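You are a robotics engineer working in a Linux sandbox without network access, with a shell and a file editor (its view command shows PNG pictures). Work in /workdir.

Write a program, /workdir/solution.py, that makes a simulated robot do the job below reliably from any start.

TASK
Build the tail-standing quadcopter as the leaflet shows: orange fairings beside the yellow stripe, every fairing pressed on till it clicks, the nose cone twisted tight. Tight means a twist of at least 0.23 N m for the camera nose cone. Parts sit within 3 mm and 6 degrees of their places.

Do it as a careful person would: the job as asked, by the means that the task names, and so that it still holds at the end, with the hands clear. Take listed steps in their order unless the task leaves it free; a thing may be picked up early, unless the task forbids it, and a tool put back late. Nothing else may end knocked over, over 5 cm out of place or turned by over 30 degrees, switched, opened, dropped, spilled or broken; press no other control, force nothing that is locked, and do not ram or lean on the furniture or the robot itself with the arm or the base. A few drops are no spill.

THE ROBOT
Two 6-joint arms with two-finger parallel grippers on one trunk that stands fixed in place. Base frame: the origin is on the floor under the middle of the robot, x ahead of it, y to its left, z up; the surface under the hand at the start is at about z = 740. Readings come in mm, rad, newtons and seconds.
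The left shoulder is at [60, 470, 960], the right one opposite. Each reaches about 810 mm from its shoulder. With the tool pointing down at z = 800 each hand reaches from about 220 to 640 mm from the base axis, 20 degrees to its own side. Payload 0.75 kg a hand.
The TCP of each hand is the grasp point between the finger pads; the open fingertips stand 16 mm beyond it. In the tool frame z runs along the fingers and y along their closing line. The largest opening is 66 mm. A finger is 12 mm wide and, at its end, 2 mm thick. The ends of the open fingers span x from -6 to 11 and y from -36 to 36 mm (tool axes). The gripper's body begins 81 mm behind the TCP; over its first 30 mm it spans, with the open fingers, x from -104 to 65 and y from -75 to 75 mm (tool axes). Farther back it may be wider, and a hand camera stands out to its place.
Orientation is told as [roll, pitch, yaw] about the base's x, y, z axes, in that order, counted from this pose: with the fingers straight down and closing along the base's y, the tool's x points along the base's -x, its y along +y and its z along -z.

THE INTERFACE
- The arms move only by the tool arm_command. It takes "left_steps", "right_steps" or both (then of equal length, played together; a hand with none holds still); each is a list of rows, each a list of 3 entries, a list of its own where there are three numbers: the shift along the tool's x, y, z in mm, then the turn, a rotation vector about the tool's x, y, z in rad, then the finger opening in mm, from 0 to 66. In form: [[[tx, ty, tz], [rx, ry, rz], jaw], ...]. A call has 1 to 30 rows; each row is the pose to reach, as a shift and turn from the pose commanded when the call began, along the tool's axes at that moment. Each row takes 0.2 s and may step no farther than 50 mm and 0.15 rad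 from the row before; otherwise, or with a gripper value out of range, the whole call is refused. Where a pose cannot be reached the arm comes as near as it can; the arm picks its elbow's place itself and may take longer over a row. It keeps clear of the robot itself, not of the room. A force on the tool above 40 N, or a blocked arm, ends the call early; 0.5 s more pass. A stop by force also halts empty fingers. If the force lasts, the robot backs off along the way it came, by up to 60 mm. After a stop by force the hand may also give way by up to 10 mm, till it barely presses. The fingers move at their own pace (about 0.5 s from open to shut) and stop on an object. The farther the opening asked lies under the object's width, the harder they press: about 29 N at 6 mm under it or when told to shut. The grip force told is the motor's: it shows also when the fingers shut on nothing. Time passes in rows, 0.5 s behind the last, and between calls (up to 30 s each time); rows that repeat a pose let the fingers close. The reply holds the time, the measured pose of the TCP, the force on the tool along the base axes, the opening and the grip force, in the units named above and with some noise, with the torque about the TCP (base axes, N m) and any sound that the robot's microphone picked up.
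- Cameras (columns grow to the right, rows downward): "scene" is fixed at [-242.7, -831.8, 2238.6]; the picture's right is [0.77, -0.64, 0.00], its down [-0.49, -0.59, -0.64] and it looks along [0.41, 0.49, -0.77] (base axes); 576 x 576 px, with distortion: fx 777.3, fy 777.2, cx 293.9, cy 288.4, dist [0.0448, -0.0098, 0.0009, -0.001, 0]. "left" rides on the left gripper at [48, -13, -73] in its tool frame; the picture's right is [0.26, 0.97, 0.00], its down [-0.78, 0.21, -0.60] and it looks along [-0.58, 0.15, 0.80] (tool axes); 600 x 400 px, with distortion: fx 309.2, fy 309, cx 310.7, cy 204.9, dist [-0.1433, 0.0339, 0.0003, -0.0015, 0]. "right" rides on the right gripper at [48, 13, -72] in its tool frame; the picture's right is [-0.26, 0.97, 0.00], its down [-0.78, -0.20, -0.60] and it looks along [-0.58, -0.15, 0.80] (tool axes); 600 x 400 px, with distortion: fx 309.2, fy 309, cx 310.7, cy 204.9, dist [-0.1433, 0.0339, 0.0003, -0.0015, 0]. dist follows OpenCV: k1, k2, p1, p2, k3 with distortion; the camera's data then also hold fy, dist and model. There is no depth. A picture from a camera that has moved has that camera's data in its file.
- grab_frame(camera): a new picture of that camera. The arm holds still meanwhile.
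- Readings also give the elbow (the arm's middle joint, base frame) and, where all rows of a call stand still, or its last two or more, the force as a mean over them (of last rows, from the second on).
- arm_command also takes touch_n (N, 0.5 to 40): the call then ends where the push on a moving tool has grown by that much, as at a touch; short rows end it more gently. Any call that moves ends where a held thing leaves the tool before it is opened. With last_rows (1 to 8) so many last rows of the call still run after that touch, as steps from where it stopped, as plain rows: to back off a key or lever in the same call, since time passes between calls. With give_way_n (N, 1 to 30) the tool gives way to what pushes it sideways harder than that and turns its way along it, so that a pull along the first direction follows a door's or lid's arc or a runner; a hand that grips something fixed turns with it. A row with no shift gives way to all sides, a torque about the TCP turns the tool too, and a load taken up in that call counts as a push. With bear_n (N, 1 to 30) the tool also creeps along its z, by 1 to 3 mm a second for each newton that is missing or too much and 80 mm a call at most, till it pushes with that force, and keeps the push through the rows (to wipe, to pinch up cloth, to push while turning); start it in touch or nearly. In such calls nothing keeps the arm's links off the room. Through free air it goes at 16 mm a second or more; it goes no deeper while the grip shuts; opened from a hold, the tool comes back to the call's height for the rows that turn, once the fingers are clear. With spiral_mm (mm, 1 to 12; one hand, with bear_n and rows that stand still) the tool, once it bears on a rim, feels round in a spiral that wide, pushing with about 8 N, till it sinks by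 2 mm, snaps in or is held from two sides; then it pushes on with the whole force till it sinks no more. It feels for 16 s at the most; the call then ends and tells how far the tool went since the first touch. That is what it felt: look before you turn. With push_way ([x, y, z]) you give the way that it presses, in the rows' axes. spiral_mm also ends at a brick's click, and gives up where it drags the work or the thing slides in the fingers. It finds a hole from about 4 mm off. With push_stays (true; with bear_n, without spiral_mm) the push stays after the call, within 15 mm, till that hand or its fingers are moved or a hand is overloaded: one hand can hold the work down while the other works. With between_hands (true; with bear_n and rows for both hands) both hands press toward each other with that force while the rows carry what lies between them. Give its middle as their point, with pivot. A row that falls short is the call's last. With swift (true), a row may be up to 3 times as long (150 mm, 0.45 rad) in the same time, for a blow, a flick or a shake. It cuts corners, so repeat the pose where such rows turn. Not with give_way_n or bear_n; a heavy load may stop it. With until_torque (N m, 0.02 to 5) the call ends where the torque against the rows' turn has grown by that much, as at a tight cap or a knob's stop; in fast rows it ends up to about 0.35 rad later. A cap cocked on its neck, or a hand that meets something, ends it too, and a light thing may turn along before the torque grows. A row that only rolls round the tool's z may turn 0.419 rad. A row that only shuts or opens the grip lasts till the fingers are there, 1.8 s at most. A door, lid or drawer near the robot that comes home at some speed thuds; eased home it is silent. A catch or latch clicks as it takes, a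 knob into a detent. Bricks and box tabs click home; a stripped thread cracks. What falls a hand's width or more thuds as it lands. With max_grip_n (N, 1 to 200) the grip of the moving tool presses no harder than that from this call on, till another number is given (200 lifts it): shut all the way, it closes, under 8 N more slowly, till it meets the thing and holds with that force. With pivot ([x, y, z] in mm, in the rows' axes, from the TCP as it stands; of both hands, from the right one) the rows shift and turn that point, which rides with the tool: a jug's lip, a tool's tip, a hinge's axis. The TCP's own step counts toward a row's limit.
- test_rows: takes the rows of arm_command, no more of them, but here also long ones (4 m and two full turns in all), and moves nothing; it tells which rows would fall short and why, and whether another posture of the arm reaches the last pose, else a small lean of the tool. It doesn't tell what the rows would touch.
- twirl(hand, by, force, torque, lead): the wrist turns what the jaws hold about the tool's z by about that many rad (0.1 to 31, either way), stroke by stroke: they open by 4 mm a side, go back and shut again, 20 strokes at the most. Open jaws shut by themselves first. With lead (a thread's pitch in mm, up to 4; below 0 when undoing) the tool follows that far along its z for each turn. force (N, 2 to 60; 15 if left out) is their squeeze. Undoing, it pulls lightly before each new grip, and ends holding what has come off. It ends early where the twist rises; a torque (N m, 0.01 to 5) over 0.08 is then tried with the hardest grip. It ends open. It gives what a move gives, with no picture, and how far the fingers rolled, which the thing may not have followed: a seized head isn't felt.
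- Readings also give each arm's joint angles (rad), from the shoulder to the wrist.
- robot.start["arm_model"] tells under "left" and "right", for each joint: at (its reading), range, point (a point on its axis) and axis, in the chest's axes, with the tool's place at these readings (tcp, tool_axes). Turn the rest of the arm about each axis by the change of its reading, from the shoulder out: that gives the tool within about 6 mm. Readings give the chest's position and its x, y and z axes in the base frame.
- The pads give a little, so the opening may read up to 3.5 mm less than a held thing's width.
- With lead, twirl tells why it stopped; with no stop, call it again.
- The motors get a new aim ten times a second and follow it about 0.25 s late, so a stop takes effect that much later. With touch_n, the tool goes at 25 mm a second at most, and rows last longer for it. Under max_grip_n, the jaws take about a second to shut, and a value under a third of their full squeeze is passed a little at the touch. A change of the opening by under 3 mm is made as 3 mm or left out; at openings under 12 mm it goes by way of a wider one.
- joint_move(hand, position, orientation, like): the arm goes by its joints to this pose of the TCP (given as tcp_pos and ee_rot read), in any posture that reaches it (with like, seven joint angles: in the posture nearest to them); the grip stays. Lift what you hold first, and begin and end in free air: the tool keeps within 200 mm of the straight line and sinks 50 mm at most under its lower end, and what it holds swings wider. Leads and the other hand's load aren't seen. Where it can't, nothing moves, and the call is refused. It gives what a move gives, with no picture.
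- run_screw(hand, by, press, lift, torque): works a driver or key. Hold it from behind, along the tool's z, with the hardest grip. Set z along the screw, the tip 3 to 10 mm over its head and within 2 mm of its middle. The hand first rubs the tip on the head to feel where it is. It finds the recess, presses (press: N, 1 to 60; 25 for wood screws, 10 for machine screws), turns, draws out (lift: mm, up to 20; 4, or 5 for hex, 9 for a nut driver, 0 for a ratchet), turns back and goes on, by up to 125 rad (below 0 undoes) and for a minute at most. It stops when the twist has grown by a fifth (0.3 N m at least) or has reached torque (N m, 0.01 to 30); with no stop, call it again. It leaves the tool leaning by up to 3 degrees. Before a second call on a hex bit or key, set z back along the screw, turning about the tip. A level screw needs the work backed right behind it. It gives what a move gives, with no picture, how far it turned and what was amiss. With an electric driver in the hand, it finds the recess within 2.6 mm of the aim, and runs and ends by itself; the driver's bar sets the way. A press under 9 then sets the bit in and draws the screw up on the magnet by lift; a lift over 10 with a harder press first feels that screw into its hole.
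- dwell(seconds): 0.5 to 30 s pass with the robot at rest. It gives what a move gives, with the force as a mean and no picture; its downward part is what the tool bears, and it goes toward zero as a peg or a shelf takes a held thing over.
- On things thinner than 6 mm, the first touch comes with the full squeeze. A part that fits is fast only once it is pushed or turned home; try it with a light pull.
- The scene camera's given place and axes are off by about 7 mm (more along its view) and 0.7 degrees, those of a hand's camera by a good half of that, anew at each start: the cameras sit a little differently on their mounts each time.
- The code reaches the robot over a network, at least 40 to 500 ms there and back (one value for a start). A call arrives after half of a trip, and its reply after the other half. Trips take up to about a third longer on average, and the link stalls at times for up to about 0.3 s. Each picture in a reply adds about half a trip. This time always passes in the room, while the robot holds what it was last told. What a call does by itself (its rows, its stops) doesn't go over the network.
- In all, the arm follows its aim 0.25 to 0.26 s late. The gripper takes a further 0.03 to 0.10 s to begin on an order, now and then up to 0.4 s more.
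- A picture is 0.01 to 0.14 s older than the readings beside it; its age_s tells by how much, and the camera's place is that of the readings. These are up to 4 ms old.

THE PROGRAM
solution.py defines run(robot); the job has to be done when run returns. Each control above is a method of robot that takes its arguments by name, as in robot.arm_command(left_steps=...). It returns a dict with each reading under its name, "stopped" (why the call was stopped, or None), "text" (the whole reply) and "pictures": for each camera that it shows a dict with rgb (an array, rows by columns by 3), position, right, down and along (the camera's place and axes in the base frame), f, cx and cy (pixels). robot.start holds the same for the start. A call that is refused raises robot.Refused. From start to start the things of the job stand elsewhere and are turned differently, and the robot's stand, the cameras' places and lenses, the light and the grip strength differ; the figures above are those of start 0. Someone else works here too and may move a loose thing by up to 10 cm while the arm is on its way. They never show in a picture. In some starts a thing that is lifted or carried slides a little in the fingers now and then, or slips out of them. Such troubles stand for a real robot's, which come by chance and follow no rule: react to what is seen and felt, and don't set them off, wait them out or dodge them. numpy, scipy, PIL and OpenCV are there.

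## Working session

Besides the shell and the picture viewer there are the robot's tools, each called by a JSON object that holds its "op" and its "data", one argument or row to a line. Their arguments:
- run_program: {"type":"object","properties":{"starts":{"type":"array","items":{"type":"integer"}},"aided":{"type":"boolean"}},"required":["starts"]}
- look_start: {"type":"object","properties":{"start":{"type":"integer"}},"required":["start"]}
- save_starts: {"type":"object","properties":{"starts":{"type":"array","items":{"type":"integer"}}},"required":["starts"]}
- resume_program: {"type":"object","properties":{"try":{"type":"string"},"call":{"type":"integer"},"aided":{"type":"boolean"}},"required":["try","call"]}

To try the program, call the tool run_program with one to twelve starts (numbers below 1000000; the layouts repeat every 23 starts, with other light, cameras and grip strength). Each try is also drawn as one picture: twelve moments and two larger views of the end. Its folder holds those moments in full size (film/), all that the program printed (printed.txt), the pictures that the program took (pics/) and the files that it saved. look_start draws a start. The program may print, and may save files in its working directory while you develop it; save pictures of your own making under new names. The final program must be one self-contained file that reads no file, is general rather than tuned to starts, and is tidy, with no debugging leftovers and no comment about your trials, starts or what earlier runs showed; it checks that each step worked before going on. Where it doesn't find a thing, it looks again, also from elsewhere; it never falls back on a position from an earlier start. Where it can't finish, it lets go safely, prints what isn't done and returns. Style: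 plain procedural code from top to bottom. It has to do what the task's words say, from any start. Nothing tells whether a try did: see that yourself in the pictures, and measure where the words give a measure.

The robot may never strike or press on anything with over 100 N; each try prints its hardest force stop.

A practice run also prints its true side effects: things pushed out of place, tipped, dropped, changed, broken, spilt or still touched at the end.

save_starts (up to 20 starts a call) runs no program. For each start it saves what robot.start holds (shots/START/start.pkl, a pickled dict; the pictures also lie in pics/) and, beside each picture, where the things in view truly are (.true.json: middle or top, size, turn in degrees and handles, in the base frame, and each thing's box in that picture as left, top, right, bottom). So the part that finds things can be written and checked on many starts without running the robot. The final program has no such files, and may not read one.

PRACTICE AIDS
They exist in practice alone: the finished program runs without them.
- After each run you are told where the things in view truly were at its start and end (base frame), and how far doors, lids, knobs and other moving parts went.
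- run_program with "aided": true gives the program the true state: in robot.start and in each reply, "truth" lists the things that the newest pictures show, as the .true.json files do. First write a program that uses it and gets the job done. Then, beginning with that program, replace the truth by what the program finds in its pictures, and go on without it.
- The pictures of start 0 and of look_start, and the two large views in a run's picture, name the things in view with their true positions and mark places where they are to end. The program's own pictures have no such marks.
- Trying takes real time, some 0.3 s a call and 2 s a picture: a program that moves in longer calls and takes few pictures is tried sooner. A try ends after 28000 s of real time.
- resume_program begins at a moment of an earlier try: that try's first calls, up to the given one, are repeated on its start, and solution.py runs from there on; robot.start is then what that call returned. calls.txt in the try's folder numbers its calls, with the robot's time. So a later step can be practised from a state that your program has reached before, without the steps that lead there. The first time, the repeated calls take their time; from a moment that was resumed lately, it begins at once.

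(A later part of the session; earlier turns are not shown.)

```bash
cd /workdir && cat src/find.py src/watch.py
```

```text
# ---------------------------------------------------------------- finding things by colour and outline

def corners_of(shape):
    return np.vstack([hull[3] for hull in shape['hulls']])


def resting(shape, up):
    """The pose in which a body rests on the table, with its middle over the origin and this direction of its own upward."""
    up = unit(np.array(up, float))
    across = unit(np.cross(up, [1e-6, 0, 1]))
    R = np.array([np.cross(across, up), across, up])
    return pose([*-(R @ middle_of(shape))[:2], -(corners_of(shape) @ up).min()], R)


def is_lying(T):
    return T[2, 2] < 0.7


def stuffing_of(shape):
    """Points spread evenly through the inside of a body."""
    corners = corners_of(shape)
    points = np.random.default_rng(0).uniform(corners.min(0), corners.max(0), (20000, 3))
    inside = [(points @ planes[:, :3].T + planes[:, 3]).max(1) < -1 for planes, _, _, _ in shape['hulls']]
    return points[np.any(inside, 0)][:200]


def kind_of(shape, tint, count, period, span, standing, *fallen):
    """period is the turn after which it looks the same (0: any), and span the range of turns in which its outline is sought.
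    standing lists its upright pose on the table, and fallen the directions of its own that point up when it has fallen over."""
    shape['stuffing'] = stuffing_of(shape)
    return dict(shape=shape, tint=tint, count=count, period=period, span=span, rests=standing + [resting(shape, up) for up in fallen])


FULL, QUARTER_TURN = 2 * np.pi, np.pi / 2
KINDS = dict(
    jig=kind_of(JIG, 'solid', 1, FULL, 0, [pose()]),
    leaflet=kind_of(LEAFLET, 'solid', 1, FULL, 1.4, [pose((-70, 0, 0))]),
    stand=kind_of(STAND, 'white', 1, np.pi, np.pi, [pose()]),
    battery=kind_of(BATTERY, 'blue', 1, QUARTER_TURN, QUARTER_TURN, [pose()], (1, 0, 0)),
    orange=kind_of(FAIRING, 'orange', 2, 0, 0, [pose()], (1, 0, 0)),
    cone=kind_of(CONE, 'dark', 1, FULL, 0, [pose()], (1, 0, -0.31)),
    white=kind_of(FAIRING, 'white', 2, 0, 0, [pose()], (1, 0, 0)),
    wing=kind_of(WING, 'dark', 4, FULL, FULL, [pose((-45, 0, 0))], (0.169, 1, 0), (0.169, -1, 0)),
    motor=kind_of(MOTOR, 'solid', 4, 0, 0, [], (1, 0, 0.143)))
TABLE_X, TABLE_Y = (240, 900), (-640, 560)
WORK_SPACE = new_shape()
add_hull(WORK_SPACE, list(itertools.product(TABLE_X, TABLE_Y, (0, 80))))


def table_grid(step):
    return np.array([(x, y, world['jig'][2, 3]) for x in np.arange(*TABLE_X, step) for y in np.arange(*TABLE_Y, step)])


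def above(value, level, width):
    return np.clip((value - level) / width + 0.5, 0, 1)


def tints(view):
    """For each colour that matters, how well every pixel has it; colours are judged against that of the table."""
    if 'tints' not in view:
        level = np.log(view['tone'] + 4)
        points = table_grid(15)
        points = points[in_picture(view, pixels_of(view, points)) & ~hidden(points, view['T'][:3, 3], bodies_but(), 2.0)]
        table = sample(level, pixels_of(view, points)[None])[0] if len(points) else np.zeros((0, 3))
        table = table[table[:, 0] - table[:, 2] < -0.12]
        colours = world.setdefault(('table', view['camera']), [])
        if len(table) >= (200 if colours else 20):
            colours.append(np.median(table, 0))
        level -= np.median(colours or [np.log([85, 100, 112])], 0).astype(np.float32)
        light, warmth = level.mean(2), level[..., 0] - level[..., 2]
        lime = level[..., 1] - (level[..., 0] + level[..., 2]) / 2
        dark = above(warmth - 3 * lime - 0.15 * light, 0.24, 0.16) * above(-light, 0.2, 0.2)
        dark *= above(-warmth, -0.36, 0.12) * above(warmth, -0.2, 0.15)
        white = above(warmth, 0.17, 0.12) * above(-warmth, -0.7, 0.2) * above(light + 4 * lime, -0.65, 0.3)
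        view['tints'] = dict(dark=dark, white=white, solid=np.maximum(dark, above(warmth, 0.14, 0.12)),
                             orange=above(warmth, 0.9, 0.3), blue=above(-warmth, 0.2, 0.15),
                             yellow=above(warmth, 0.9, 0.3) * above(lime, 0.12, 0.1))
    return view['tints']


def things_of(*kinds):
    return [thing for thing in world['things'] if thing['kind'] in kinds]


def thing_at(*seat):
    return next((thing for thing in world['things'] if thing['seat'] == seat), None)


def add_thing(kind, T, seat=None):
    """seat is None on the table, misses lists the holds with which a move failed, done tells that it is fitted for good,
    and clarity is that of the picture in which it was last measured."""
    world['things'].append(dict(kind=kind, T=T, seat=seat, misses=[], done=False, clarity=0.0))
    return world['things'][-1]


def forget(*gone):
    world['things'] = [thing for thing in world['things'] if not any(thing is lost for lost in gone)]


def is_known(thing):
    return any(thing is known for known in world['things'])


def missing(kind):
    return KINDS[kind]['count'] - len(things_of(kind))


def bodies_but(*left_out):
    """The jig and all known things, each as (shape, pose)."""
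    things = [thing for thing in world['things'] if not any(thing is gone for gone in left_out)]
    return [(JIG, world['jig'])] + [(KINDS[thing['kind']]['shape'], thing['T']) for thing in things]


def on_level(view, pixel, height):
    """The point at this height that a pixel shows."""
    eye, ray = view['T'][:3, 3], view['T'][:3, :3] @ rays_of(view['lens'], pixel)[0]
    return eye + ray * (height - eye[2]) / min(ray[2], -1e-3)


def colour_maps(view, kind, others):
    """What each pixel is worth inside a thing's outline, and what it costs just outside."""
    free = view['free'] & (cv2.dilate(cover(view, others), np.ones((3, 3), np.uint8)) == 0)
    if view['camera'] == 'scene':
        free &= cover(view, [(WORK_SPACE, pose((0, 0, world['jig'][2, 3])))]) > 0
    tint = tints(view)[KINDS[kind]['tint']] * free
    return np.dstack([2 * tint - free, tint]).astype(np.float32)


def slide(view, shape, poses, maps, reach, size=16):
    """Slide each pose across the table by up to reach mm. Gives the best fit of an outline to the colours, and its pose."""
    middle = apply(poses[0], middle_of(shape))
    centre = pixels_of(view, middle)
    shapes = [outlines(view, shape, T) for T in poses]
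    if not all(shapes):
        return -1.0, poses[0]
    zoom = size / max(np.abs(polygon - centre).max() for polygons in shapes for polygon in polygons)
    half, rim = size + size // 8, np.ones((size // 4 + 1,) * 2, np.uint8)
    steps = int(reach * zoom * view['lens']['f'] / apply(inv(view['T']), middle)[2] + 0.7)
    patch = cv2.warpAffine(maps, np.c_[zoom * np.eye(2), half + steps - zoom * centre], (2 * (half + steps) + 1,) * 2)
    gain, loss = cv2.split(patch)
    best = (-np.inf,)
    for T, polygons in zip(poses, shapes):
        inside = filled([(polygon - centre) * zoom + half for polygon in polygons], (2 * half + 1,) * 2).astype(np.float32)
        around = cv2.dilate(inside, rim) - inside
        score = (cv2.matchTemplate(gain, inside / inside.sum(), cv2.TM_CCORR)
                 - cv2.matchTemplate(loss, around / around.sum(), cv2.TM_CCORR))
        if score.max() > best[0]:
            best = score.max(), T, np.array(np.unravel_index(score.argmax(), score.shape))[::-1] - steps
    return best[0], pose(on_level(view, centre + best[2] / zoom, middle[2]) - middle) @ best[1]


def search(view, kind, rests, others):
    """Poses on the table at which the picture may show a thing of this kind beside the other bodies, with their scores."""
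    shape = KINDS[kind]['shape']
    maps = colour_maps(view, kind, others)
    middle, extent = middle_of(shape), max(hull[2] for hull in shape['hulls'])
    step = max(60.0, 0.6 * extent)
    seen = cv2.integral(maps[..., 1])
    found = []
    for rest in rests:
        span = FULL if is_lying(rest) else KINDS[kind]['span']
        yaws = np.arange(-span / 2, span / 2 + 0.01, np.pi / 9)
        for cell in table_grid(step):
            X = apply(inv(view['T']), cell + [0, 0, apply(rest, middle)[2]])
            if X[2] < max(50.0, 0.7 * np.hypot(X[0], X[1])):
                continue
            scale, centre = view['lens']['f'] / X[2], project(view['lens'], X)
            (u0, v0), (u1, v1) = np.clip([centre - 0.6 * step * scale, centre + 0.6 * step * scale], 0, maps.shape[1::-1]).astype(int)
            if seen[v1, u1] + seen[v0, u0] - seen[v0, u1] - seen[v1, u0] < 0.3 * (min(extent, 0.6 * step) * scale) ** 2:
                continue
            score, T = slide(view, shape, [pose(cell, Rz(yaw)) @ rest for yaw in yaws], maps, 0.6 * step)
            for fine in (0.15, 0.06):
                if score > 0.1:
                    spins = [0] if len(yaws) == 1 else fine * np.array([0, -1, 1, -2, 2])
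                    score, T = slide(view, shape, [turned(T, spin, middle) for spin in spins], maps, 0.3 * extent, 32)
            x, y, _ = apply(T, middle)
            if score > 0.2 and TABLE_X[0] < x < TABLE_X[1] and TABLE_Y[0] < y < TABLE_Y[1]:
                found.append((score, T))
    best = []
    for score, T in sorted(found, key=lambda entry: -entry[0]):
        if all(np.abs(gap(T, better) / [4, 4, 4, 0.1, 0.1, 0.1]).max() > 1 for _, better in best):
            best.append((score, T))
    return best[:8 * len(rests)]


def sharpness(view, T):
    """Pixels to the millimetre at a pose."""
    return view['lens']['f'] / np.linalg.norm(T[:3, 3] - view['T'][:3, 3])


def showing(view, shape, T, others):
    """The pixels at which points spread through a body show, and what share of those points they are."""
    points = apply(T, shape['stuffing'])
    X = apply(inv(view['T']), points)
    pixels = project(view['lens'], X)
    seen = np.flatnonzero((X[:, 2] > 0.6 * np.hypot(X[:, 0], X[:, 1])) & in_picture(view, pixels, 1))
    seen = seen[~hidden(points[seen], view['T'][:3, 3], others, 0.5)]
    return pixels[seen].round().astype(int), len(seen) / len(points)


def clarity(view, T, shown):
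    """How well a picture tells a thing's place on the table: from near, from above and unhidden."""
    return sharpness(view, T) * unit(view['T'][:3, 3] - T[:3, 3])[2] * shown


def colour_share(view, kind, pixels):
    return tints(view)[KINDS[kind]['tint']][pixels[:, 1], pixels[:, 0]].mean() if len(pixels) else 0.0


def measure(view, kind, T, others, shift=4.0, spin=0.1, rise=0.7):
    """Lay a resting thing's edges on the picture. Adds how much of it shows, and how much of that has its colour."""
    shape = KINDS[kind]['shape']
    rock = 0.04 if is_lying(T) else 0.002
    spread = np.diag([shift, shift, rise + 30 * (rock - 0.002), rock, rock, spin if KINDS[kind]['period'] or is_lying(T) else 1e-4]) ** 2
    far = np.clip((1.5 * max(shift, rise) + 1) * sharpness(view, T), 2.5, 9)
    fit = match([view], shape, T, spread, others, np.geomspace(far, 1.5, 5))
    pixels, fit['shown'] = showing(view, shape, fit['T'], others)
    fit['colour'] = colour_share(view, kind, pixels)
    return fit


def best_guess(view, kind, others):
    """The best fit of a thing of this kind on the table beside the other bodies, or None. Only close pictures show fallen things."""
    close = view['camera'] in HANDS and world['ready']
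    best = None
    for score, T in search(view, kind, [rest for rest in KINDS[kind]['rests'] if close or not is_lying(rest)], others):
        if not is_lying(T) or clarity(view, T, 1.0) > 0.5:
            fit = measure(view, kind, T, others, 10.0 if kind == 'leaflet' else 4.0)
            fit['worth'] = score + fit['share'] * min(1, 0.5 + fit['shown']) - 0.15 * (is_lying(T) and kind != 'motor')
            sound = fit['share'] > 0.45 and fit['colour'] > 0.55 and fit['worth'] > (best['worth'] if best else 0.85)
            if sound and gaps(balls_in(KINDS[kind]['shape'], fit['T']), solids_of(others)).min() > -7:
                best = fit
    return best


def discover(view, kind):
    """Add the thing of this kind that the picture shows best among those not yet known. Tells whether there is one."""
    fit = best_guess(view, kind, bodies_but())
    if fit:
        add_thing(kind, fit['T']).update(view=view, fit=fit, clarity=0.5 * clarity(view, fit['T'], fit['shown']))
        note('found', view['camera'], kind, fit['T'][:3, 3], fit['T'][:3, 2], fit['worth'], fit['share'])
    return fit is not None


# ---------------------------------------------------------------- keeping track of things

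def rest_of(thing):
    return max(KINDS[thing['kind']]['rests'], key=lambda rest: rest[2, :3] @ thing['T'][2, :3])


def flattened(thing):
    """A thing's pose, put back on the table's level."""
    level = levelled(thing['T'] @ inv(rest_of(thing)))
    level[2, 3] = world['jig'][2, 3]
    return level @ rest_of(thing)


def motors_on_stand():
    return [thing for thing in things_of('motor') if thing['seat'] and thing['seat'][0] == 'stand']


def fits(fit):
    return fit['share'] > 0.3 and fit['colour'] > 0.4 and fit['share'] + fit['colour'] > 1.05


def recheck(view, thing):
    """Measure a thing on the table anew if the picture is clear enough for that, and forget it if it isn't there."""
    kind, others = thing['kind'], bodies_but(thing)
    pixels, shown = showing(view, KINDS[kind]['shape'], thing['T'], others)
    if shown < (0.6 if kind == 'leaflet' else 0.3) or sharpness(view, thing['T']) < 0.3:
        return
    clear = clarity(view, thing['T'], shown)
    gone = shown > 0.5 and colour_share(view, kind, pixels) < 0.2
    if clear > 0.6 * min(thing['clarity'], 1.0):
        fit = measure(view, kind, flattened(thing), others)
        note('recheck', kind, gap(fit['T'], thing['T'])[[0, 1, 2, 5]], clear, fit['share'], fit['colour'], shown)
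        gone = not fits(fit) and (gone or (clear > 0.3 and (shown > 0.6 or fit['colour'] < 0.3)))
        if fits(fit):
            thing.update(T=fit['T'], view=view, fit=fit, clarity=clear)
            for motor in motors_on_stand() if kind == 'stand' else ():
                motor['T'] = seat_pose(motor['seat'])
    if gone:
        note('gone', kind, thing['T'][:3, 3], clear)
        forget(thing, *(motors_on_stand() if kind == 'stand' else ()))


def reconsider(view, thing):
    """A thing on the table whose edges fit poorly may have fallen over: take the pose that fits clearly better, if there is one."""
    fit = best_guess(view, thing['kind'], bodies_but(thing)) if thing['fit']['share'] < 0.6 else None
    if fit and fit['count'] > 1.25 * thing['fit']['count'] + 10:
        note('reconsidered', thing['kind'], gap(fit['T'], thing['T']))
        thing.update(T=fit['T'], fit=fit)


def lens_roughness(view, T, others):
    """The mean contrast in the picture where the lens of a cone at T would be, or nan where it can't be seen face on."""
    lens = T @ LENS
    points = apply(lens, [(r * np.cos(a), r * np.sin(a), 0.3) for r in (2, 4, 6) for a in np.arange(12) * np.pi / 6])
    pixels = pixels_of(view, points)
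    seen = in_picture(view, pixels) & ~hidden(points, view['T'][:3, 3], others)
    if unit(view['T'][:3, 3] - lens[:3, 3]) @ lens[:3, 2] < 0.62 or seen.mean() < 0.8:
        return np.nan
    step = max(1.0, 0.7 * sharpness(view, lens))
    left, right, up, down = (sample(view['tone'], pixels[None, seen] + step * np.array(way)).mean(2) for way in ((-1, 0), (1, 0), (0, -1), (0, 1)))
    return np.median(np.hypot(right - left, down - up))


def face_cone(view, cone):
    """Only its lens, the one rough spot on the smooth dome, tells how the cone is turned. Tells whether it was seen face on."""
    others = bodies_but(cone)
    poses = [turned(cone['T'], angle) for angle in np.arange(60) * np.pi / 30]
    rough = np.array([lens_roughness(view, T, others) for T in poses])
    seen = np.isfinite(rough).sum() > 7 and np.nanmax(rough) > 3.5 * np.nanmin(rough)
    if seen or np.isfinite(rough[0]):
        starts = np.flatnonzero(rough > 0.6 * np.nanmax(rough)) if seen else np.flatnonzero(np.isnan(rough))[::3]
        trials = [measure(view, 'cone', poses[k], others, 0.5, 0.1) for k in starts]
        cone['T'] = max(trials, key=lambda fit: fit['count'] * (1.4 - 0.4 / max(fit['share'], 0.01)))['T']
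    note('lens', seen, np.degrees(bearing(cone['T'][:3, 0])))
    return seen


def measure_seated(view, kind, seat, T, others):
    """The best fit of a part in a seat, at its place or as far above it as it may have stuck."""
    shift, spin = dict(slot=(0.5, 0.025), bay=(0.6, 0.02), nose=(0.8, 0.2), stand=(2.0, 0)).get(seat[0], (1.5, 0))
    best = measure(view, kind, T, others, shift, spin, 1.0)
    for height in np.arange(4, SEATS[seat[0]][0] + 2, 4) if best['share'] < 0.6 else ():
        fit = measure(view, kind, raised(seat_pose(seat), height), others, shift, spin, 2.0)
        if fit['share'] > best['share'] + 0.15 and fit['count'] > best['count']:
            best = fit
    note('seated', kind, seat, gap(best['T'], seat_pose(seat))[[0, 1, 2, 5]], best['share'], best['colour'], best['shown'])
    return best


def least_shown(kind):
    """How much of a seated part must show for it to be judged; motors and the battery are mostly sunk in their seats."""
    return dict(motor=0.15, battery=0.12).get(kind, 0.3)


def is_home(thing):
    off = gap(thing['T'], seat_pose(thing['seat']))
    return off[2] < 4.5 and abs(off[5]) < 0.08 if thing['kind'] == 'cone' else off[2] < 2


def remeasure(view, thing):
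    """Measure a seated part anew. Tells whether it is there, or gives None if the picture can't tell."""
    others = bodies_but(thing)
    if showing(view, KINDS[thing['kind']]['shape'], thing['T'], others)[1] < least_shown(thing['kind']):
        return None
    fit = measure_seated(view, thing['kind'], thing['seat'], thing['T'], others)
    there = fit['share'] > 0.38 and (fits(fit) or fit['share'] > 0.6)
    if there:
        thing.update(T=fit['T'], view=view)
    return there


def remeasure_fuselage(view):
    """The fuselage has a little play in the jig, so its place is taken anew from every close picture."""
    guess = nudged(world['fuselage'], 0.3 * gap(world['jig'] @ pose(R=Rz(world['stripe'])), world['fuselage']))
    top = np.eye(6)
    top[:3, 3:] = np.cross([0, 0, FUSELAGE_TOP], np.eye(3)).T
    spread = top @ np.diag([0.5, 0.5, 0.25, 0.001, 0.001, 0.01]) ** 2 @ top.T
    fit = match([view], FUSELAGE, guess, spread, bodies_but(), (4, 3, 2, 1.5))
    note('fuselage', apply(fit['T'], [0, 0, FUSELAGE_TOP]) - apply(world['jig'], [0, 0, FUSELAGE_TOP]), fit['share'], fit['count'])
    if fit['share'] > 0.5 and fit['count'] > 60:
        world['fuselage'] = fit['T']


def discover_seated(view, kind, seat):
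    """Add the part that the picture shows in a seat that was thought to be empty, if there is one."""
    T, others = seat_pose(seat), bodies_but()
    if sharpness(view, T) > 0.8 and showing(view, KINDS[kind]['shape'], T, others)[1] > 1.6 * least_shown(kind):
        fit = measure_seated(view, kind, seat, T, others)
        if fit['share'] > 0.45 and (kind == 'motor' or fit['colour'] > 0.7):
            thing = add_thing(kind, fit['T'], seat)
            thing['done'] = seat[0] in ('slot', 'ring', 'bay') and is_home(thing)


def observe(view):
    """Bring the list of things up to date with a picture."""
    for thing in sorted(world['things'], key=lambda thing: -sharpness(view, thing['T'])):
        if thing['seat'] is None and (view['camera'] in HANDS or thing['clarity'] < 0.3):
            recheck(view, thing)
    for kind in list(KINDS)[1:]:
        for seat in vacant_seats(kind):
            if missing(kind) and (seat[0] == 'stand' or seat in world['entered']):
                discover_seated(view, kind, seat)
        while missing(kind) and discover(view, kind):
            pass


def take_turn(hand):
    """Get the other arm out of the way."""
    return park(other(hand))


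def outlooks(point, distance, hands, shape=None, T=None, others=()):
    """Postures from which a hand's camera sees a point, or the body around it: the easy and unhindered ones first."""
    solids, found = surroundings(), []
    for hand in hands:
        outward = bearing(point - arms[hand]['shoulder'])
        for swing, dip in itertools.product((0, -0.45, 0.45, -0.9, 0.9), (1.05, 0.85, 0.65, 0.45)):
            tool = viewpoint(hand, point, outward + swing, dip, distance)
            q = joints_for(hand, tool, 598.0)
            if q is not None and tool[2, 3] > world['jig'][2, 3] + 90:
                points = point[None] if shape is None else apply(T, shape['stuffing'][::5])
                blocked = hidden(points, (tool @ camera_mount(hand))[:3, 3], bodies_but() if shape is None else others).mean()
                cost = strain(q) + 3 * crowding(hand, q, 66, solids) + 5 * blocked + (dip - 0.85) ** 2 + 0.3 * swing ** 2
                if cost < np.inf:
                    found.append((cost + 1.0 * (hand != hands[0]), hand, q))
    return [entry[1:] for entry in sorted(found, key=lambda entry: entry[0])]


def look_from(hand, q):
    """A picture from this posture with the fingers out of the way, or None."""
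    if not arms[hand]['held']:
        arms[hand]['jaw'] = 66.0
    return look(hand) if take_turn(hand) and travel(hand, q) else None


def nearest_hands(point):
    return sorted(HANDS, key=lambda hand: np.linalg.norm(point - arms[hand]['shoulder']))


def look_over(point, distance=330.0, choice=0):
    """Look at a place on the table with the nearer hand, and note what is there."""
    found = outlooks(np.array([point[0], point[1], world['jig'][2, 3] + 20]), distance, nearest_hands(np.r_[point[:2], 0]))
    view = look_from(*found[choice % len(found)]) if found else None
    if view:
        observe(view)


def hints(kind):
    """Places at which the scene camera, with both arms out of the way, shows something like a thing of this kind."""
    if not (park('left') and park('right')):
        return []
    view, places = look('scene'), []
    observe(view)
    for _, T in search(view, kind, KINDS[kind]['rests'], bodies_but()) if missing(kind) else ():
        place = apply(T, middle_of(KINDS[kind]['shape']))
        if all(np.linalg.norm(place - known) > 70 for known in places):
            places.append(place)
    return places[:3]


def seek(kind, near):
    """Look for the missing things of a kind: near a place, where the scene camera hints at them, and then all over the table."""
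    places = sorted(itertools.product((350, 530, 700), range(-450, 451, 180)), key=lambda place: np.linalg.norm(near[:2] - place))
    if missing(kind):
        look_over(near, 250.0)
    hinted = hints(kind) if missing(kind) else []
    stops = [(place, 230.0, choice) for choice in (0, 5) for place in hinted] + [(near, 230.0, 5)]
    for stop in stops + [(place, 330.0, 0) for place in places] + [(place, 240.0, 6) for place in places]:
        if missing(kind):
            look_over(*stop)


def inspect(hand, thing, view):
    """The picture in which a seated part is found: this one or, if it leaves doubt, one from a better place. Else None."""
    if remeasure(view, thing):
        return view
    shape = KINDS[thing['kind']]['shape']
    middle = apply(thing['T'], middle_of(shape))
    for hand, q in outlooks(middle, 180.0, (hand, other(hand)), shape, thing['T'], bodies_but(thing))[:7:3]:
        view = look_from(hand, q)
        if view and remeasure(view, thing):
            return view
    return None


def find_lens(view, cone):
    """Look at the seated cone from further sides till its lens is seen face on."""
    if face_cone(view, cone):
        return
    found = outlooks(apply(cone['T'], middle_of(CONE)), 190.0, HANDS, CONE, cone['T'], bodies_but(cone))
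    for _ in range(min(3, len(found))):
        lens = cone['T'] @ LENS
        facing = [unit((tool_at(hand, q) @ camera_mount(hand) - lens)[:3, 3]) @ lens[:3, 2] for hand, q in found]
        view = look_from(*found.pop(np.argmax(np.minimum(facing, 0.85))))
        if view and remeasure(view, cone) and face_cone(view, cone):
            return


# ---------------------------------------------------------------- getting ready

def find_jig():
    """The jig as the scene camera shows it, with both arms out of the way."""
    for _ in range(3):
        view = look('scene')
        for score, T in search(view, 'jig', KINDS['jig']['rests'], [])[:2]:
            fit = max((measure(view, 'jig', T @ pose(R=Rz(yaw)), (), 5.0, 0.1) for yaw in np.arange(-3, 4) * np.pi / 14),
                      key=lambda fit: fit['count'])
            note('scene jig', fit['T'][:3, 3], bearing(fit['T'][:3, 0]), score, fit['share'])
            if score > 0.4 and fit['share'] > 0.35:
                world['first_jig'] = world['jig'] = pose([*fit['T'][:2, 3], TABLE_HEIGHT], levelled(fit['T'])[:3, :3])
                world['spread'] = np.diag(np.r_[ARM_ERRORS, ARM_ERRORS, 15, 15, 3, 0.06] ** 2)
                observe(view)
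                return True
    return False


def stripe_votes(view):
    """For each quarter turn of the fuselage, how well the picture shows the yellow stripe where it would then be."""
    votes = []
    for k in range(4):
        points = apply(world['jig'] @ pose(R=Rz(k * QUARTER_TURN)), [(-28.5, y, z) for y in (-3, 3) for z in range(76, 123, 5)])
        pixels = pixels_of(view, points)
        seen = pixels[in_picture(view, pixels) & ~hidden(points, view['T'][:3, 3], [(JIG, world['jig'])], 0.4)].round().astype(int)
        votes.append((2 * tints(view)['yellow'][seen[:, 1], seen[:, 0]] - 1).sum())
    return np.array(votes)


def learn_arm(hand):
    """Look at the jig from the postures that tell most about this arm's errors. Gives the votes for the stripe, or None."""
    tried, votes = [], []
    solids = surroundings()
    while len(votes) < 8 and len(tried) < 14:
        target = world['jig'][:3, 3] + [0, 0, 100]
        outward, best = bearing(target - arms[hand]['shoulder']), (-np.inf,)
        choices = ((-0.8, -0.4, 0, 0.4, 0.8), (0.45, 0.7, 0.95), (190, 240), (-1.2, -0.6, 0, 0.6, 1.2))
        for choice in itertools.product(*choices if votes else ((0, -0.3, 0.3), (0.7, 0.9), (240, 290), (0,))):
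            tool = viewpoint(hand, target, outward + choice[0], *choice[1:])
            q = joints_for(hand, tool, 595.0)
            if q is not None and choice not in tried and q[4] > 0.25 and tool[2, 3] > target[2] + 75:
                gain = np.linalg.slogdet(jig_spread(hand, q))[1] if votes else 0
                if gain > best[0] and gaps(balls_of(hand, q, 66), solids).min() > 25:
                    best = gain, choice, q
        if len(best) == 1:
            break
        tried.append(best[1])
        view = look_from(hand, best[2])
        if view and sight_jig(view):
            votes.append(stripe_votes(view))
    return np.sum(votes, 0) if len(votes) >= 5 else None


def get_ready(robot):
    """Find the jig, learn both arms' errors on it, and find the parts. Tells whether the work can begin."""
    begin(robot)
    for hand in HANDS:
        arms[hand]['rest'] = rest_posture(hand, np.array(robot.start['pictures']['scene']['position']))
        drive(hand, [arms[hand]['q'] - [0, 0.15, 0, 0, 0, 0], arms[hand]['rest']])
    if not find_jig():
        return False
    votes = np.zeros(4)
    for hand in HANDS[::-1]:
        seen = learn_arm(hand)
        if seen is None:
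            return False
        votes += seen
        side = np.sign(arms[hand]['shoulder'][1])
        for x, y in ((600, 130), (430, 200), (560, 350)):
            look_over((x, side * y))
    note('stripe', votes)
    world['stripe'] = votes.argmax() * QUARTER_TURN
    world['fuselage'] = world['jig'] @ pose(R=Rz(world['stripe']))
    world['ready'] = True
    for kind in list(KINDS)[1:]:
        seek(kind, (things_of('stand')[0]['T'] if kind == 'motor' and things_of('stand') else world['jig'])[:3, 3])
    return True
```

```bash
cd /workdir && cat src/task.py
```

```text
# ---------------------------------------------------------------- taking and fitting one part

def holding(hand):
    held = arms[hand]['held']
    return bool(held) and 0.6 * held['grasp']['width'] < arms[hand]['width'] < held['grasp']['width'] + 4


def slid_poses(view, shape, grip, others):
    """The few best fitting poses, in the tool's frame, that a part may have slid to between the fingers."""
    shifts = np.array([(x, 0, z) for x in range(-18, 19) for z in range(-18, 19)])
    trials = []
    for tilt in np.arange(-1.5, 1.51, 0.05):
        T = pose(TIP, Ry(tilt)) @ pose(-TIP) @ grip
        _, points, _, normals = visible_edges(view, shape, T, [(shape, T)] + others)
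        if len(points) > 20:
            every = len(points) // 120 + 1
            score = edge_score(view, pixels_of(view, apply(T, points[::every]) + shifts[:, None]), normals[::every], 2.0)
            trials.append((score.max(), pose(shifts[score.argmax()]) @ T))
    return [T for _, T in sorted(trials, key=lambda trial: -trial[0])[:8]]


def regard_held(hand):
    """Measure how the held part sits in the fingers. Gives the picture."""
    view, thing, tool = look(hand), arms[hand]['held'], tool_pose(hand)
    shape, grip = KINDS[thing['kind']]['shape'], thing['grip']
    local = dict(view, T=inv(tool) @ view['T'])
    others = [(body, inv(tool) @ T) for body, T in bodies_but(thing)]
    lever = np.eye(6)
    lever[:3, 3:] = np.cross(TIP - grip[:3, 3], np.eye(3)).T
    spread = lever @ np.diag([1.5, 0.6, 1.5, 0.015, 0.05, 0.015]) ** 2 @ lever.T
    best = match([local], shape, grip, spread, others, (9, 7, 5, 4, 3, 2, 1.5))
    if best['share'] < 0.85 * thing['clear']:
        slid = [match([local], shape, start, spread, others, (6, 4, 3, 2, 1.5)) for start in slid_poses(local, shape, grip, others)]
        best = max([best] + [fit for fit in slid if fit['count'] > 1.2 * best['count'] + 10], key=lambda fit: fit['count'] * fit['share'])
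    note('held', thing['kind'], gap(inv(grip) @ best['T'], pose()), best['share'], best['count'])
    if best['share'] > 0.3:
        thing.update(grip=best['T'], T=tool @ best['T'], clear=best['share'])
    return view


def withdraw(hand):
    start = tool_pose(hand)
    for _ in range(2):
        if glide(hand, backed(start, LOOK_BACK), 15.0):
            break


def let_go(hand, opening):
    """Open the fingers and draw them back."""
    relax(hand)
    arms[hand]['held'] = None
    set_jaw(hand, opening)
    withdraw(hand)


def give_up_lost(hand):
    """The part has left the fingers: get clear and look for it."""
    thing, spot = arms[hand]['held'], tool_pose(hand)[:3, 3]
    note('LOST', thing['kind'], spot)
    let_go(hand, thing['grasp']['openings'][1])
    forget(thing)
    observe(look(hand))
    seek(thing['kind'], spot)


def sighted(hand, thing):
    """Take a picture of the thing that the hand is about to grip. Tells whether it was measured in it."""
    view = look(hand)
    thing['clarity'] = 0.0
    if thing['seat'] is None or thing['seat'][0] == 'stand':
        observe(view)
    if thing['seat'] and remeasure(view, thing) is False and not thing['done']:
        forget(thing)
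    if not is_known(thing) or thing.get('view') is not view:
        return False
    if thing['seat'] is None:
        reconsider(view, thing)
    if thing['kind'] == 'cone' and not thing['done'] and not is_lying(thing['T']):
        face_cone(view, thing)
    return True


def grasp_pose(thing, grasp):
    return (levelled(thing['T']) if thing['seat'] else thing['T']) @ grasp['T']


def approach(hand, thing, grasp, opening):
    """Bring the open fingers around a part, looking at it twice on the way. Tells whether they got there."""
    planned = thing['T']
    q = joints_for(hand, backed(grasp_pose(thing, grasp), LOOK_BACK), 603.0)
    arms[hand]['jaw'] = 66.0
    if q is None or not (take_turn(hand) and travel(hand, q)):
        return False
    for distance in (40, 0):
        if not (sighted(hand, thing) or (distance == 0 and is_known(thing))):
            note('not sighted', thing['kind'])
            break
        goal, moved = grasp_pose(thing, grasp), gap(thing['T'], planned)
        cost = station_cost(hand, goal, 8, opening, grasp['width'], surroundings(thing), slack=1.5)
        if np.linalg.norm(moved[:3]) > 25 or np.linalg.norm(moved[3:]) > 0.35 or cost == np.inf:
            note('replan', thing['kind'], moved, cost)
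            break
        arms[hand]['jaw'] = opening
        if not glide(hand, backed(goal, distance) if distance else raised(goal, 5)):
            break
        if not distance and hover(hand, goal, TIP, lambda miss, k: np.abs(miss).max() < 1.1 + 0.2 * k, 5, 5.0):
            return True
    withdraw(hand)
    return False


def squeezed(grip, kind, point):
    """A part's pose in the tool's frame after the shutting fingers have centred it and squared its flat faces."""
    if kind in ('wing', 'battery'):
        face = grip[:3, np.abs(grip[1, :2]).argmax()]
        grip = pose(TIP, turn(np.cross(face * np.sign(face[1]), [0, 1, 0]))) @ pose(-TIP) @ grip
    return pose((0, -apply(grip, point)[1], 0)) @ grip


def pick(move):
    """Grip a part and lift it clear. Tells whether it is held."""
    hand, thing, grasp = move['hand'], move['thing'], move['grasp']
    depth = depth_of(thing)
    if not approach(hand, thing, grasp, move['opening']):
        return False
    grip = squeezed(inv(tool_pose(hand)) @ thing['T'], thing['kind'], grasp['point'])
    set_jaw(hand, 0)
    note('gripped', thing['kind'], hand, arms[hand]['width'], world['reply'][hand + '_grasp_force'])
    if abs(arms[hand]['width'] - grasp['width']) > 4:
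        let_go(hand, move['opening'])
        observe(look(hand))
        return False
    thing.update(grasp=grasp, grip=grip, seat=('hand', hand), clear=0.7, done=False)
    arms[hand]['held'] = thing
    glide(hand, raised(tool_pose(hand), depth + 22), 5.0)
    if holding(hand):
        regard_held(hand)
    return holding(hand)


def tool_for(hand, seat, spin, height):
    """The tool pose that puts the held part at a height above its place in a seat, turned about its own axis by spin."""
    return raised(seat_pose(seat) @ pose(R=Rz(spin)), height) @ inv(arms[hand]['held']['grip'])


def foot_of(hand):
    thing = arms[hand]['held']
    return apply(tool_pose(hand) @ thing['grip'], FEET[thing['kind']])


def foot_offset(hand, seat):
    """From the place of the held part's foot in the seat to where it is."""
    return foot_of(hand) - apply(seat_pose(seat), FEET[arms[hand]['held']['kind']])


def regard_seat(hand, seat):
    """Measure the held part and, in the same picture, what it is to go into. Gives the picture."""
    view = regard_held(hand)
    if seat[0] in ('slot', 'bay', 'nose'):
        remeasure_fuselage(view)
    elif seat[0] in BEARERS:
        remeasure(view, bearer_of(seat))
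    else:
        observe(view)
    return view


def station_for(hand, seat, solids):
    """Cost, turn and opening for placing the held part as it now sits in the fingers."""
    thing, (rim, _, free) = arms[hand]['held'], SEATS[seat[0]]
    grasp = dict(thing['grasp'], T=inv(thing['grip']))
    return best_station(hand, thing['kind'], raised(seat_pose(seat), free), grasp, rim - free + 6, solids, 0.3, 0.7)


def placeable(hand, seat, spin, opening):
    thing, (rim, _, free) = arms[hand]['held'], SEATS[seat[0]]
    solids = surroundings(thing)
    if seat[0] == 'table' and gaps(balls_in(KINDS[thing['kind']]['shape'], seat_pose(seat)), solids).min() < 10:
        return False
    return station_cost(hand, tool_for(hand, seat, spin, free), rim - free + 3, opening, arms[hand]['width'], solids, slack=2.0) < np.inf


def come_over(hand, seat):
    """Carry the held part to where the camera sees it over a seat. Gives the turn and the opening for placing it, or None."""
    for _ in range(3):
        cost, spin, opening = station_for(hand, seat, surroundings(arms[hand]['held']))
        if cost == np.inf:
            note('no station')
            return None
        q = joints_for(hand, within_reach(hand, backed(tool_for(hand, seat, spin, CLEAR_HEIGHTS[seat[0]]), 42)), 603.0)
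        if q is None or not travel(hand, q) or not holding(hand):
            return None
        regard_seat(hand, seat)
        if not seat_exists(seat):
            return None
        if placeable(hand, seat, spin, opening):
            return spin, opening
        note('not placeable')
    return None


def rise_clear(hand, seat):
    """Lift the held part straight up, as far as it is lower than where it may be moved sideways over a seat."""
    lack = CLEAR_HEIGHTS[seat[0]] - foot_offset(hand, seat)[2]
    return lack < 0 or glide(hand, raised(tool_pose(hand), lack), 4.0)


def descend(hand, seat, height, step):
    """Lower the held part step by step to a height above its place. Gives how far it lags if it is held up, else 0."""
    expected = foot_offset(hand, seat)[2]
    while foot_offset(hand, seat)[2] > height + 0.7:
        depth = min(step, foot_offset(hand, seat)[2] - height + 1)
        expected -= depth
        if not ease(hand, (0, 0, -depth)):
            break
        if foot_offset(hand, seat)[2] - expected > 4.5:
            return foot_offset(hand, seat)[2] - expected
    return 0.0


def lined_up(miss, tries):
    """Whether a foot that hovers over a seat is well aimed at it, or has dipped into it already."""
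    return miss[2] < -5 or (np.hypot(*miss[:2]) < 0.45 + 0.06 * tries and miss[2] < 3)


def enter(hand, seat, spin, opening):
    """Bring the held part's foot into the mouth of a seat, trying around if it lands on the rim. Tells whether it is in."""
    thing = arms[hand]['held']
    rim, inside, _ = SEATS[seat[0]]
    spot = 0
    world['entered'].add(seat)
    if not (rise_clear(hand, seat) and glide(hand, tool_for(hand, seat, spin, CLEAR_HEIGHTS[seat[0]]))):
        return False
    for _ in range(10):
        aside = 0.5 * np.sqrt(spot) * np.array([np.cos(2.4 * spot), np.sin(2.4 * spot), 0])
        goal = pose(aside) @ tool_for(hand, seat, spin, rim + 3)
        if glide(hand, raised(goal, 9)) and hover(hand, goal, apply(thing['grip'], FEET[thing['kind']]), lined_up, 8):
            descend(hand, seat, inside - 1, 8.0)
        if not holding(hand):
            return False
        regard_seat(hand, seat)
        if not seat_exists(seat):
            return False
        miss = foot_offset(hand, seat)
        note('probe', seat, spot, miss @ seat_pose(seat)[:3, :3], world['reply'][hand + '_wrist_force'])
        if miss[2] < inside and np.hypot(*miss[:2]) < (5 if seat[0] in ('ring', 'stand') else 3):
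            return True
        spot += np.hypot(*(miss - aside)[:2]) < 0.9
        glide(hand, raised(tool_pose(hand), rim + 4 - miss[2]), 4.0)
        if not placeable(hand, seat, spin, opening):
            note('not placeable')
            break
    return False


def centre_ring(hand, k):
    """A wing has play in its slot, and a motor passes between the jig's posts only with the ring brought to their middle."""
    across = world['jig'][:3, :3] @ Rz(world['stripe'] + DIAGONALS[k])[:, 1]
    for _ in range(6):
        off = (foot_of(hand) - world['jig'][:3, 3]) @ across
        note('ring off', off)
        if abs(off) < 1.3 or not ease(hand, -np.clip(off, -3, 3) * across):
            break
        regard_held(hand)
    wing = thing_at('slot', k)
    wing['T'] = turned(wing['T'], bearing(apply(inv(wing['T']), foot_of(hand))))


def lead_down(hand, seat, opening):
    """Lead the part on down, a wing or the battery as far as the fingers have good room. Tells whether it may be let go."""
    arm, free = arms[hand], SEATS[seat[0]][2]
    solids, home = surroundings(arm['held']), raised(tool_pose(hand), -foot_offset(hand, seat)[2])
    height = free
    if seat[0] in ('slot', 'bay'):
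        limit = station_cost(hand, raised(home, free), 0, opening, arm['width'], solids) + 0.5
        while height > 4 and station_cost(hand, raised(home, height - 8), 0, opening, arm['width'], solids) < limit:
            height -= 4
    for _ in range(3):
        if seat[0] == 'ring':
            centre_ring(hand, seat[1])
        lag = descend(hand, seat, height, 12.0)
        if foot_offset(hand, seat)[2] < free + 2.5:
            return True
        note('held up', foot_offset(hand, seat), lag)
        if not (lag and holding(hand) and ease(hand, (0, 0, lag))):
            break
    return False


def has_snapped():
    return 'snap' in world['heard'] or 'click' in world['heard']


def press(hand):
    """Push the held fairing down, ever harder, till it is heard to snap on. Tells whether it did."""
    base, point = arms[hand]['aim'].copy(), arms[hand]['held']['grip'][:3, 3]
    for force in (12, 18, 23, 28, 32):
        if has_snapped() or not bear(hand, force, point, base):
            break
        note('press', force, world['heard'][:30], world['reply'][hand + '_wrist_force'])
    relax(hand)
    return has_snapped()


def set_down(hand, seat, spin, opening):
    """Stand or lay the held part on the table and look how it came to rest."""
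    thing = arms[hand]['held']
    if not (glide(hand, tool_for(hand, seat, spin, 15)) and glide(hand, tool_for(hand, seat, spin, 4), 3.0)
            and ease(hand, (0, 0, -foot_offset(hand, seat)[2] - 2))):
        return False
    thing.update(T=tool_pose(hand) @ thing['grip'] @ pose(R=Rz(-spin)), seat=None)
    thing['T'] = flattened(thing)
    let_go(hand, opening)
    observe(look(hand))
    return True


def fit_in(hand, seat, spin, opening):
    """Put the held part into a seat, let go and check that it is home."""
    thing = arms[hand]['held']
    world['heard'] = ''
    if not (enter(hand, seat, spin, opening) and lead_down(hand, seat, opening) and (seat[0] != 'cap' or press(hand))):
        if holding(hand) and seat_exists(seat):
            rise_clear(hand, seat)
        return False
    note('release', seat, foot_offset(hand, seat))
    thing.update(T=raised(seat_pose(seat) @ pose(R=Rz(spin)), 3 * (seat[0] == 'nose')), seat=seat)
    let_go(hand, opening)
    view = inspect(hand, thing, look(hand))
    if view and thing['kind'] == 'cone':
        find_lens(view, thing)
    thing['done'] = seat[0] == 'cap' or is_home(thing)
    if view is None and seat[0] != 'cap':
        forget(thing)
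    note('fitted', seat, view is not None, thing['done'], gap(thing['T'], seat_pose(seat)))
    return True


def place(hand, seat):
    """Carry the held part to a seat and leave it there. Tells whether it was let go."""
    station = come_over(hand, seat)
    return station is not None and (set_down if seat[0] == 'table' else fit_in)(hand, seat, *station)


def set_aside(hand):
    """Put the held part in the nearest free place: upright or, failing that, as it hangs in the fingers."""
    thing, tool = arms[hand]['held'], tool_pose(hand)
    solids, best = surroundings(thing), (np.inf, None)
    for rest in (None, resting(KINDS[thing['kind']]['shape'], (tool @ thing['grip'])[2, :3])):
        for stop, cost in stopovers(thing['kind'], rest, solids):
            cost += np.linalg.norm((seat_pose(stop) - tool)[:3, 3]) / 300
            if cost < best[0]:
                best = min(best, (cost + station_for(hand, stop, solids)[0], stop), key=lambda entry: entry[0])
        if best[1]:
            note('set aside', best[1], best[0])
            place(hand, best[1])
            return


def carry_out(move):
    """Make one move. Whatever goes wrong, the hand ends empty and the list of things is up to date."""
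    hand, thing = move['hand'], move['thing']
    note('MOVE', thing['kind'], hand, move['seat'], move['cost'], np.degrees(np.arccos(-move['grasp']['T'][2, 2])), thing['T'][:3, 3])
    if not (pick(move) and place(hand, move['seat'])):
        thing['misses'].append(move['hold'])
    for _ in range(3):
        if holding(hand):
            set_aside(hand)
    if arms[hand]['held']:
        give_up_lost(hand)


# ---------------------------------------------------------------- twisting the nose cone

TIGHT_TWIST, SURE_TWIST, THREAD_DROP, CONE_WIDTH = 0.45, 0.72, 2.0, 54.5


def plan_stroke(cone):
    """The hand, first grasp and length of the best clockwise stroke that the cone can be given."""
    solids, step, best = surroundings(cone), np.pi / 36, (-np.inf, None)
    for hand, lean in itertools.product(HANDS, (33, 40, 46, 52)):
        start = bearing(cone['T'][:3, 3] - arms[hand]['shoulder']) - bearing(cone['T'][:3, 0]) + 14 * step
        grasps = pinch((0, 0, 19), start - np.arange(29) * step, [lean], CONE_WIDTH, (66, 66))
        costs = [station_cost(hand, grasp_pose(cone, grasp), 10, 66, CONE_WIDTH, solids) for grasp in grasps]
        for first, count in itertools.product(range(17), range(4, 13)):
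            worth = 0.5 * count - max(costs[first:first + count + 1])
            if worth > best[0]:
                best = worth, (hand, grasps[first], count * step)
    return best[1]


def stroke(hand, cone, length):
    """Shut the fingers on the cone and turn it clockwise till it resists. Gives the greatest twist that was felt."""
    set_jaw(hand, 0)
    start, axis, twist = tool_pose(hand), cone['T'][:3, 3], 0.0
    angles = np.arange(0.04, length, 0.04)
    path = [joints_for(hand, pose(axis - [0, 0, THREAD_DROP * angle], Rz(-angle)) @ pose(-axis) @ start, 604.5) for angle in angles]
    aims = aims_for(hand, list(itertools.takewhile(lambda q: q is not None, path)), arms[hand]['q'])
    while aims and twist < SURE_TWIST and abs(arms[hand]['width'] - CONE_WIDTH) < 4:
        count = 1 if twist > TIGHT_TWIST else 2
        if not play(hand, aims[:count], hold=2):
            break
        aims, twist = aims[count:], max(twist, world['reply'][hand + '_moment'][2])
        note('twist', np.degrees(gap(tool_pose(hand), start)[5]), world['reply'][hand + '_moment'][2], world['heard'][:30])
    cone['T'] = turned(cone['T'], gap(tool_pose(hand), start)[5])
    let_go(hand, 66)
    return twist


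def tighten(cone):
    """Twist the cone stroke by stroke till it stops against a twist well over the one that is asked. Tells whether it did."""
    for _ in range(8):
        plan = plan_stroke(cone)
        if plan is None:
            return False
        hand, grasp, length = plan
        if approach(hand, cone, grasp, 66):
            before = cone['T']
            twist = stroke(hand, cone, length)
            if inspect(hand, cone, look(hand)) is None:
                return False
            note('stroke', hand, twist, np.degrees(bearing((inv(world['fuselage']) @ cone['T'])[:3, 0])), cone['T'][2, 3] - world['jig'][2, 3])
            if twist > SURE_TWIST or (twist > TIGHT_TWIST and abs(gap(cone['T'], before)[5]) < 0.1):
                return True
    return False


# ---------------------------------------------------------------- the job

MOST_MISSES = 8


def daring(plan, *things):
    """The move that a plan gives with the usual room around the hand or, failing that, with less."""
    for slack in (0.0, 1.2, 2.4, 4.0):
        world['slack'] = slack
        move = plan(*things)
        if move:
            return move
    world['slack'] = 0.0
    return None


def make_room():
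    """Before anything is built, set the parts in the open that the quadcopter would shut in."""
    for _ in range(8):
        world['slack'] = 0.0
        thing = shut_in_part()
        move = thing and daring(plan_clearing, thing)
        if not move:
            return
        carry_out(move)


def open_steps():
    return [(kind, seat) for kind, seat in steps() if not (thing_at(*seat) and thing_at(*seat)['done'])]


def plan_filling(things, seat):
    kind = things[0]['kind']
    placing = placings(kind, seat, holds_for(kind, 'standing'), surroundings(thing_at(*seat)), 0.3)
    return placing and (plan_move(things, seat, placing) or plan_clearing(things[0]))


def plan_step(kind, seat):
    """The next move toward filling a seat, or None. Parts that have fallen over are stood up first."""
    for thing in loose_parts():
        move = is_lying(thing['T']) and len(thing['misses']) < MOST_MISSES and daring(plan_clearing, thing)
        if move:
            return move
    spare = [thing for thing in things_of(kind) if not thing['done'] and not is_lying(thing['T'])]
    spare = [thing for thing in spare if thing['seat'] == seat] or spare
    spare = [thing for thing in spare if len(thing['misses']) < MOST_MISSES]
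    near = [thing for thing in loose_parts() if np.linalg.norm((thing['T'] - seat_pose(seat))[:2, 3]) < 150]
    return spare and (daring(plan_filling, spare, seat) or cheapest_move(map(plan_clearing, near)))


def advance(kind, seat):
    """Make one move toward filling a seat. Tells whether there is hope for it."""
    move = plan_step(kind, seat)
    if move:
        carry_out(move)
        return True
    lacking = missing(kind)
    seek(kind, world['jig'][:3, 3])
    return missing(kind) < lacking


def build():
    """Do the leaflet's steps in their order. Gives a list of what isn't done."""
    make_room()
    for _ in range(70):
        if not (open_steps() and advance(*open_steps()[0])):
            break
        stage()
    if open_steps():
        return ['%s in %s %d' % (kind, *seat) for kind, seat in open_steps()]
    return [] if tighten(thing_at('nose', 0)) else ['twisting the nose cone tight']
```

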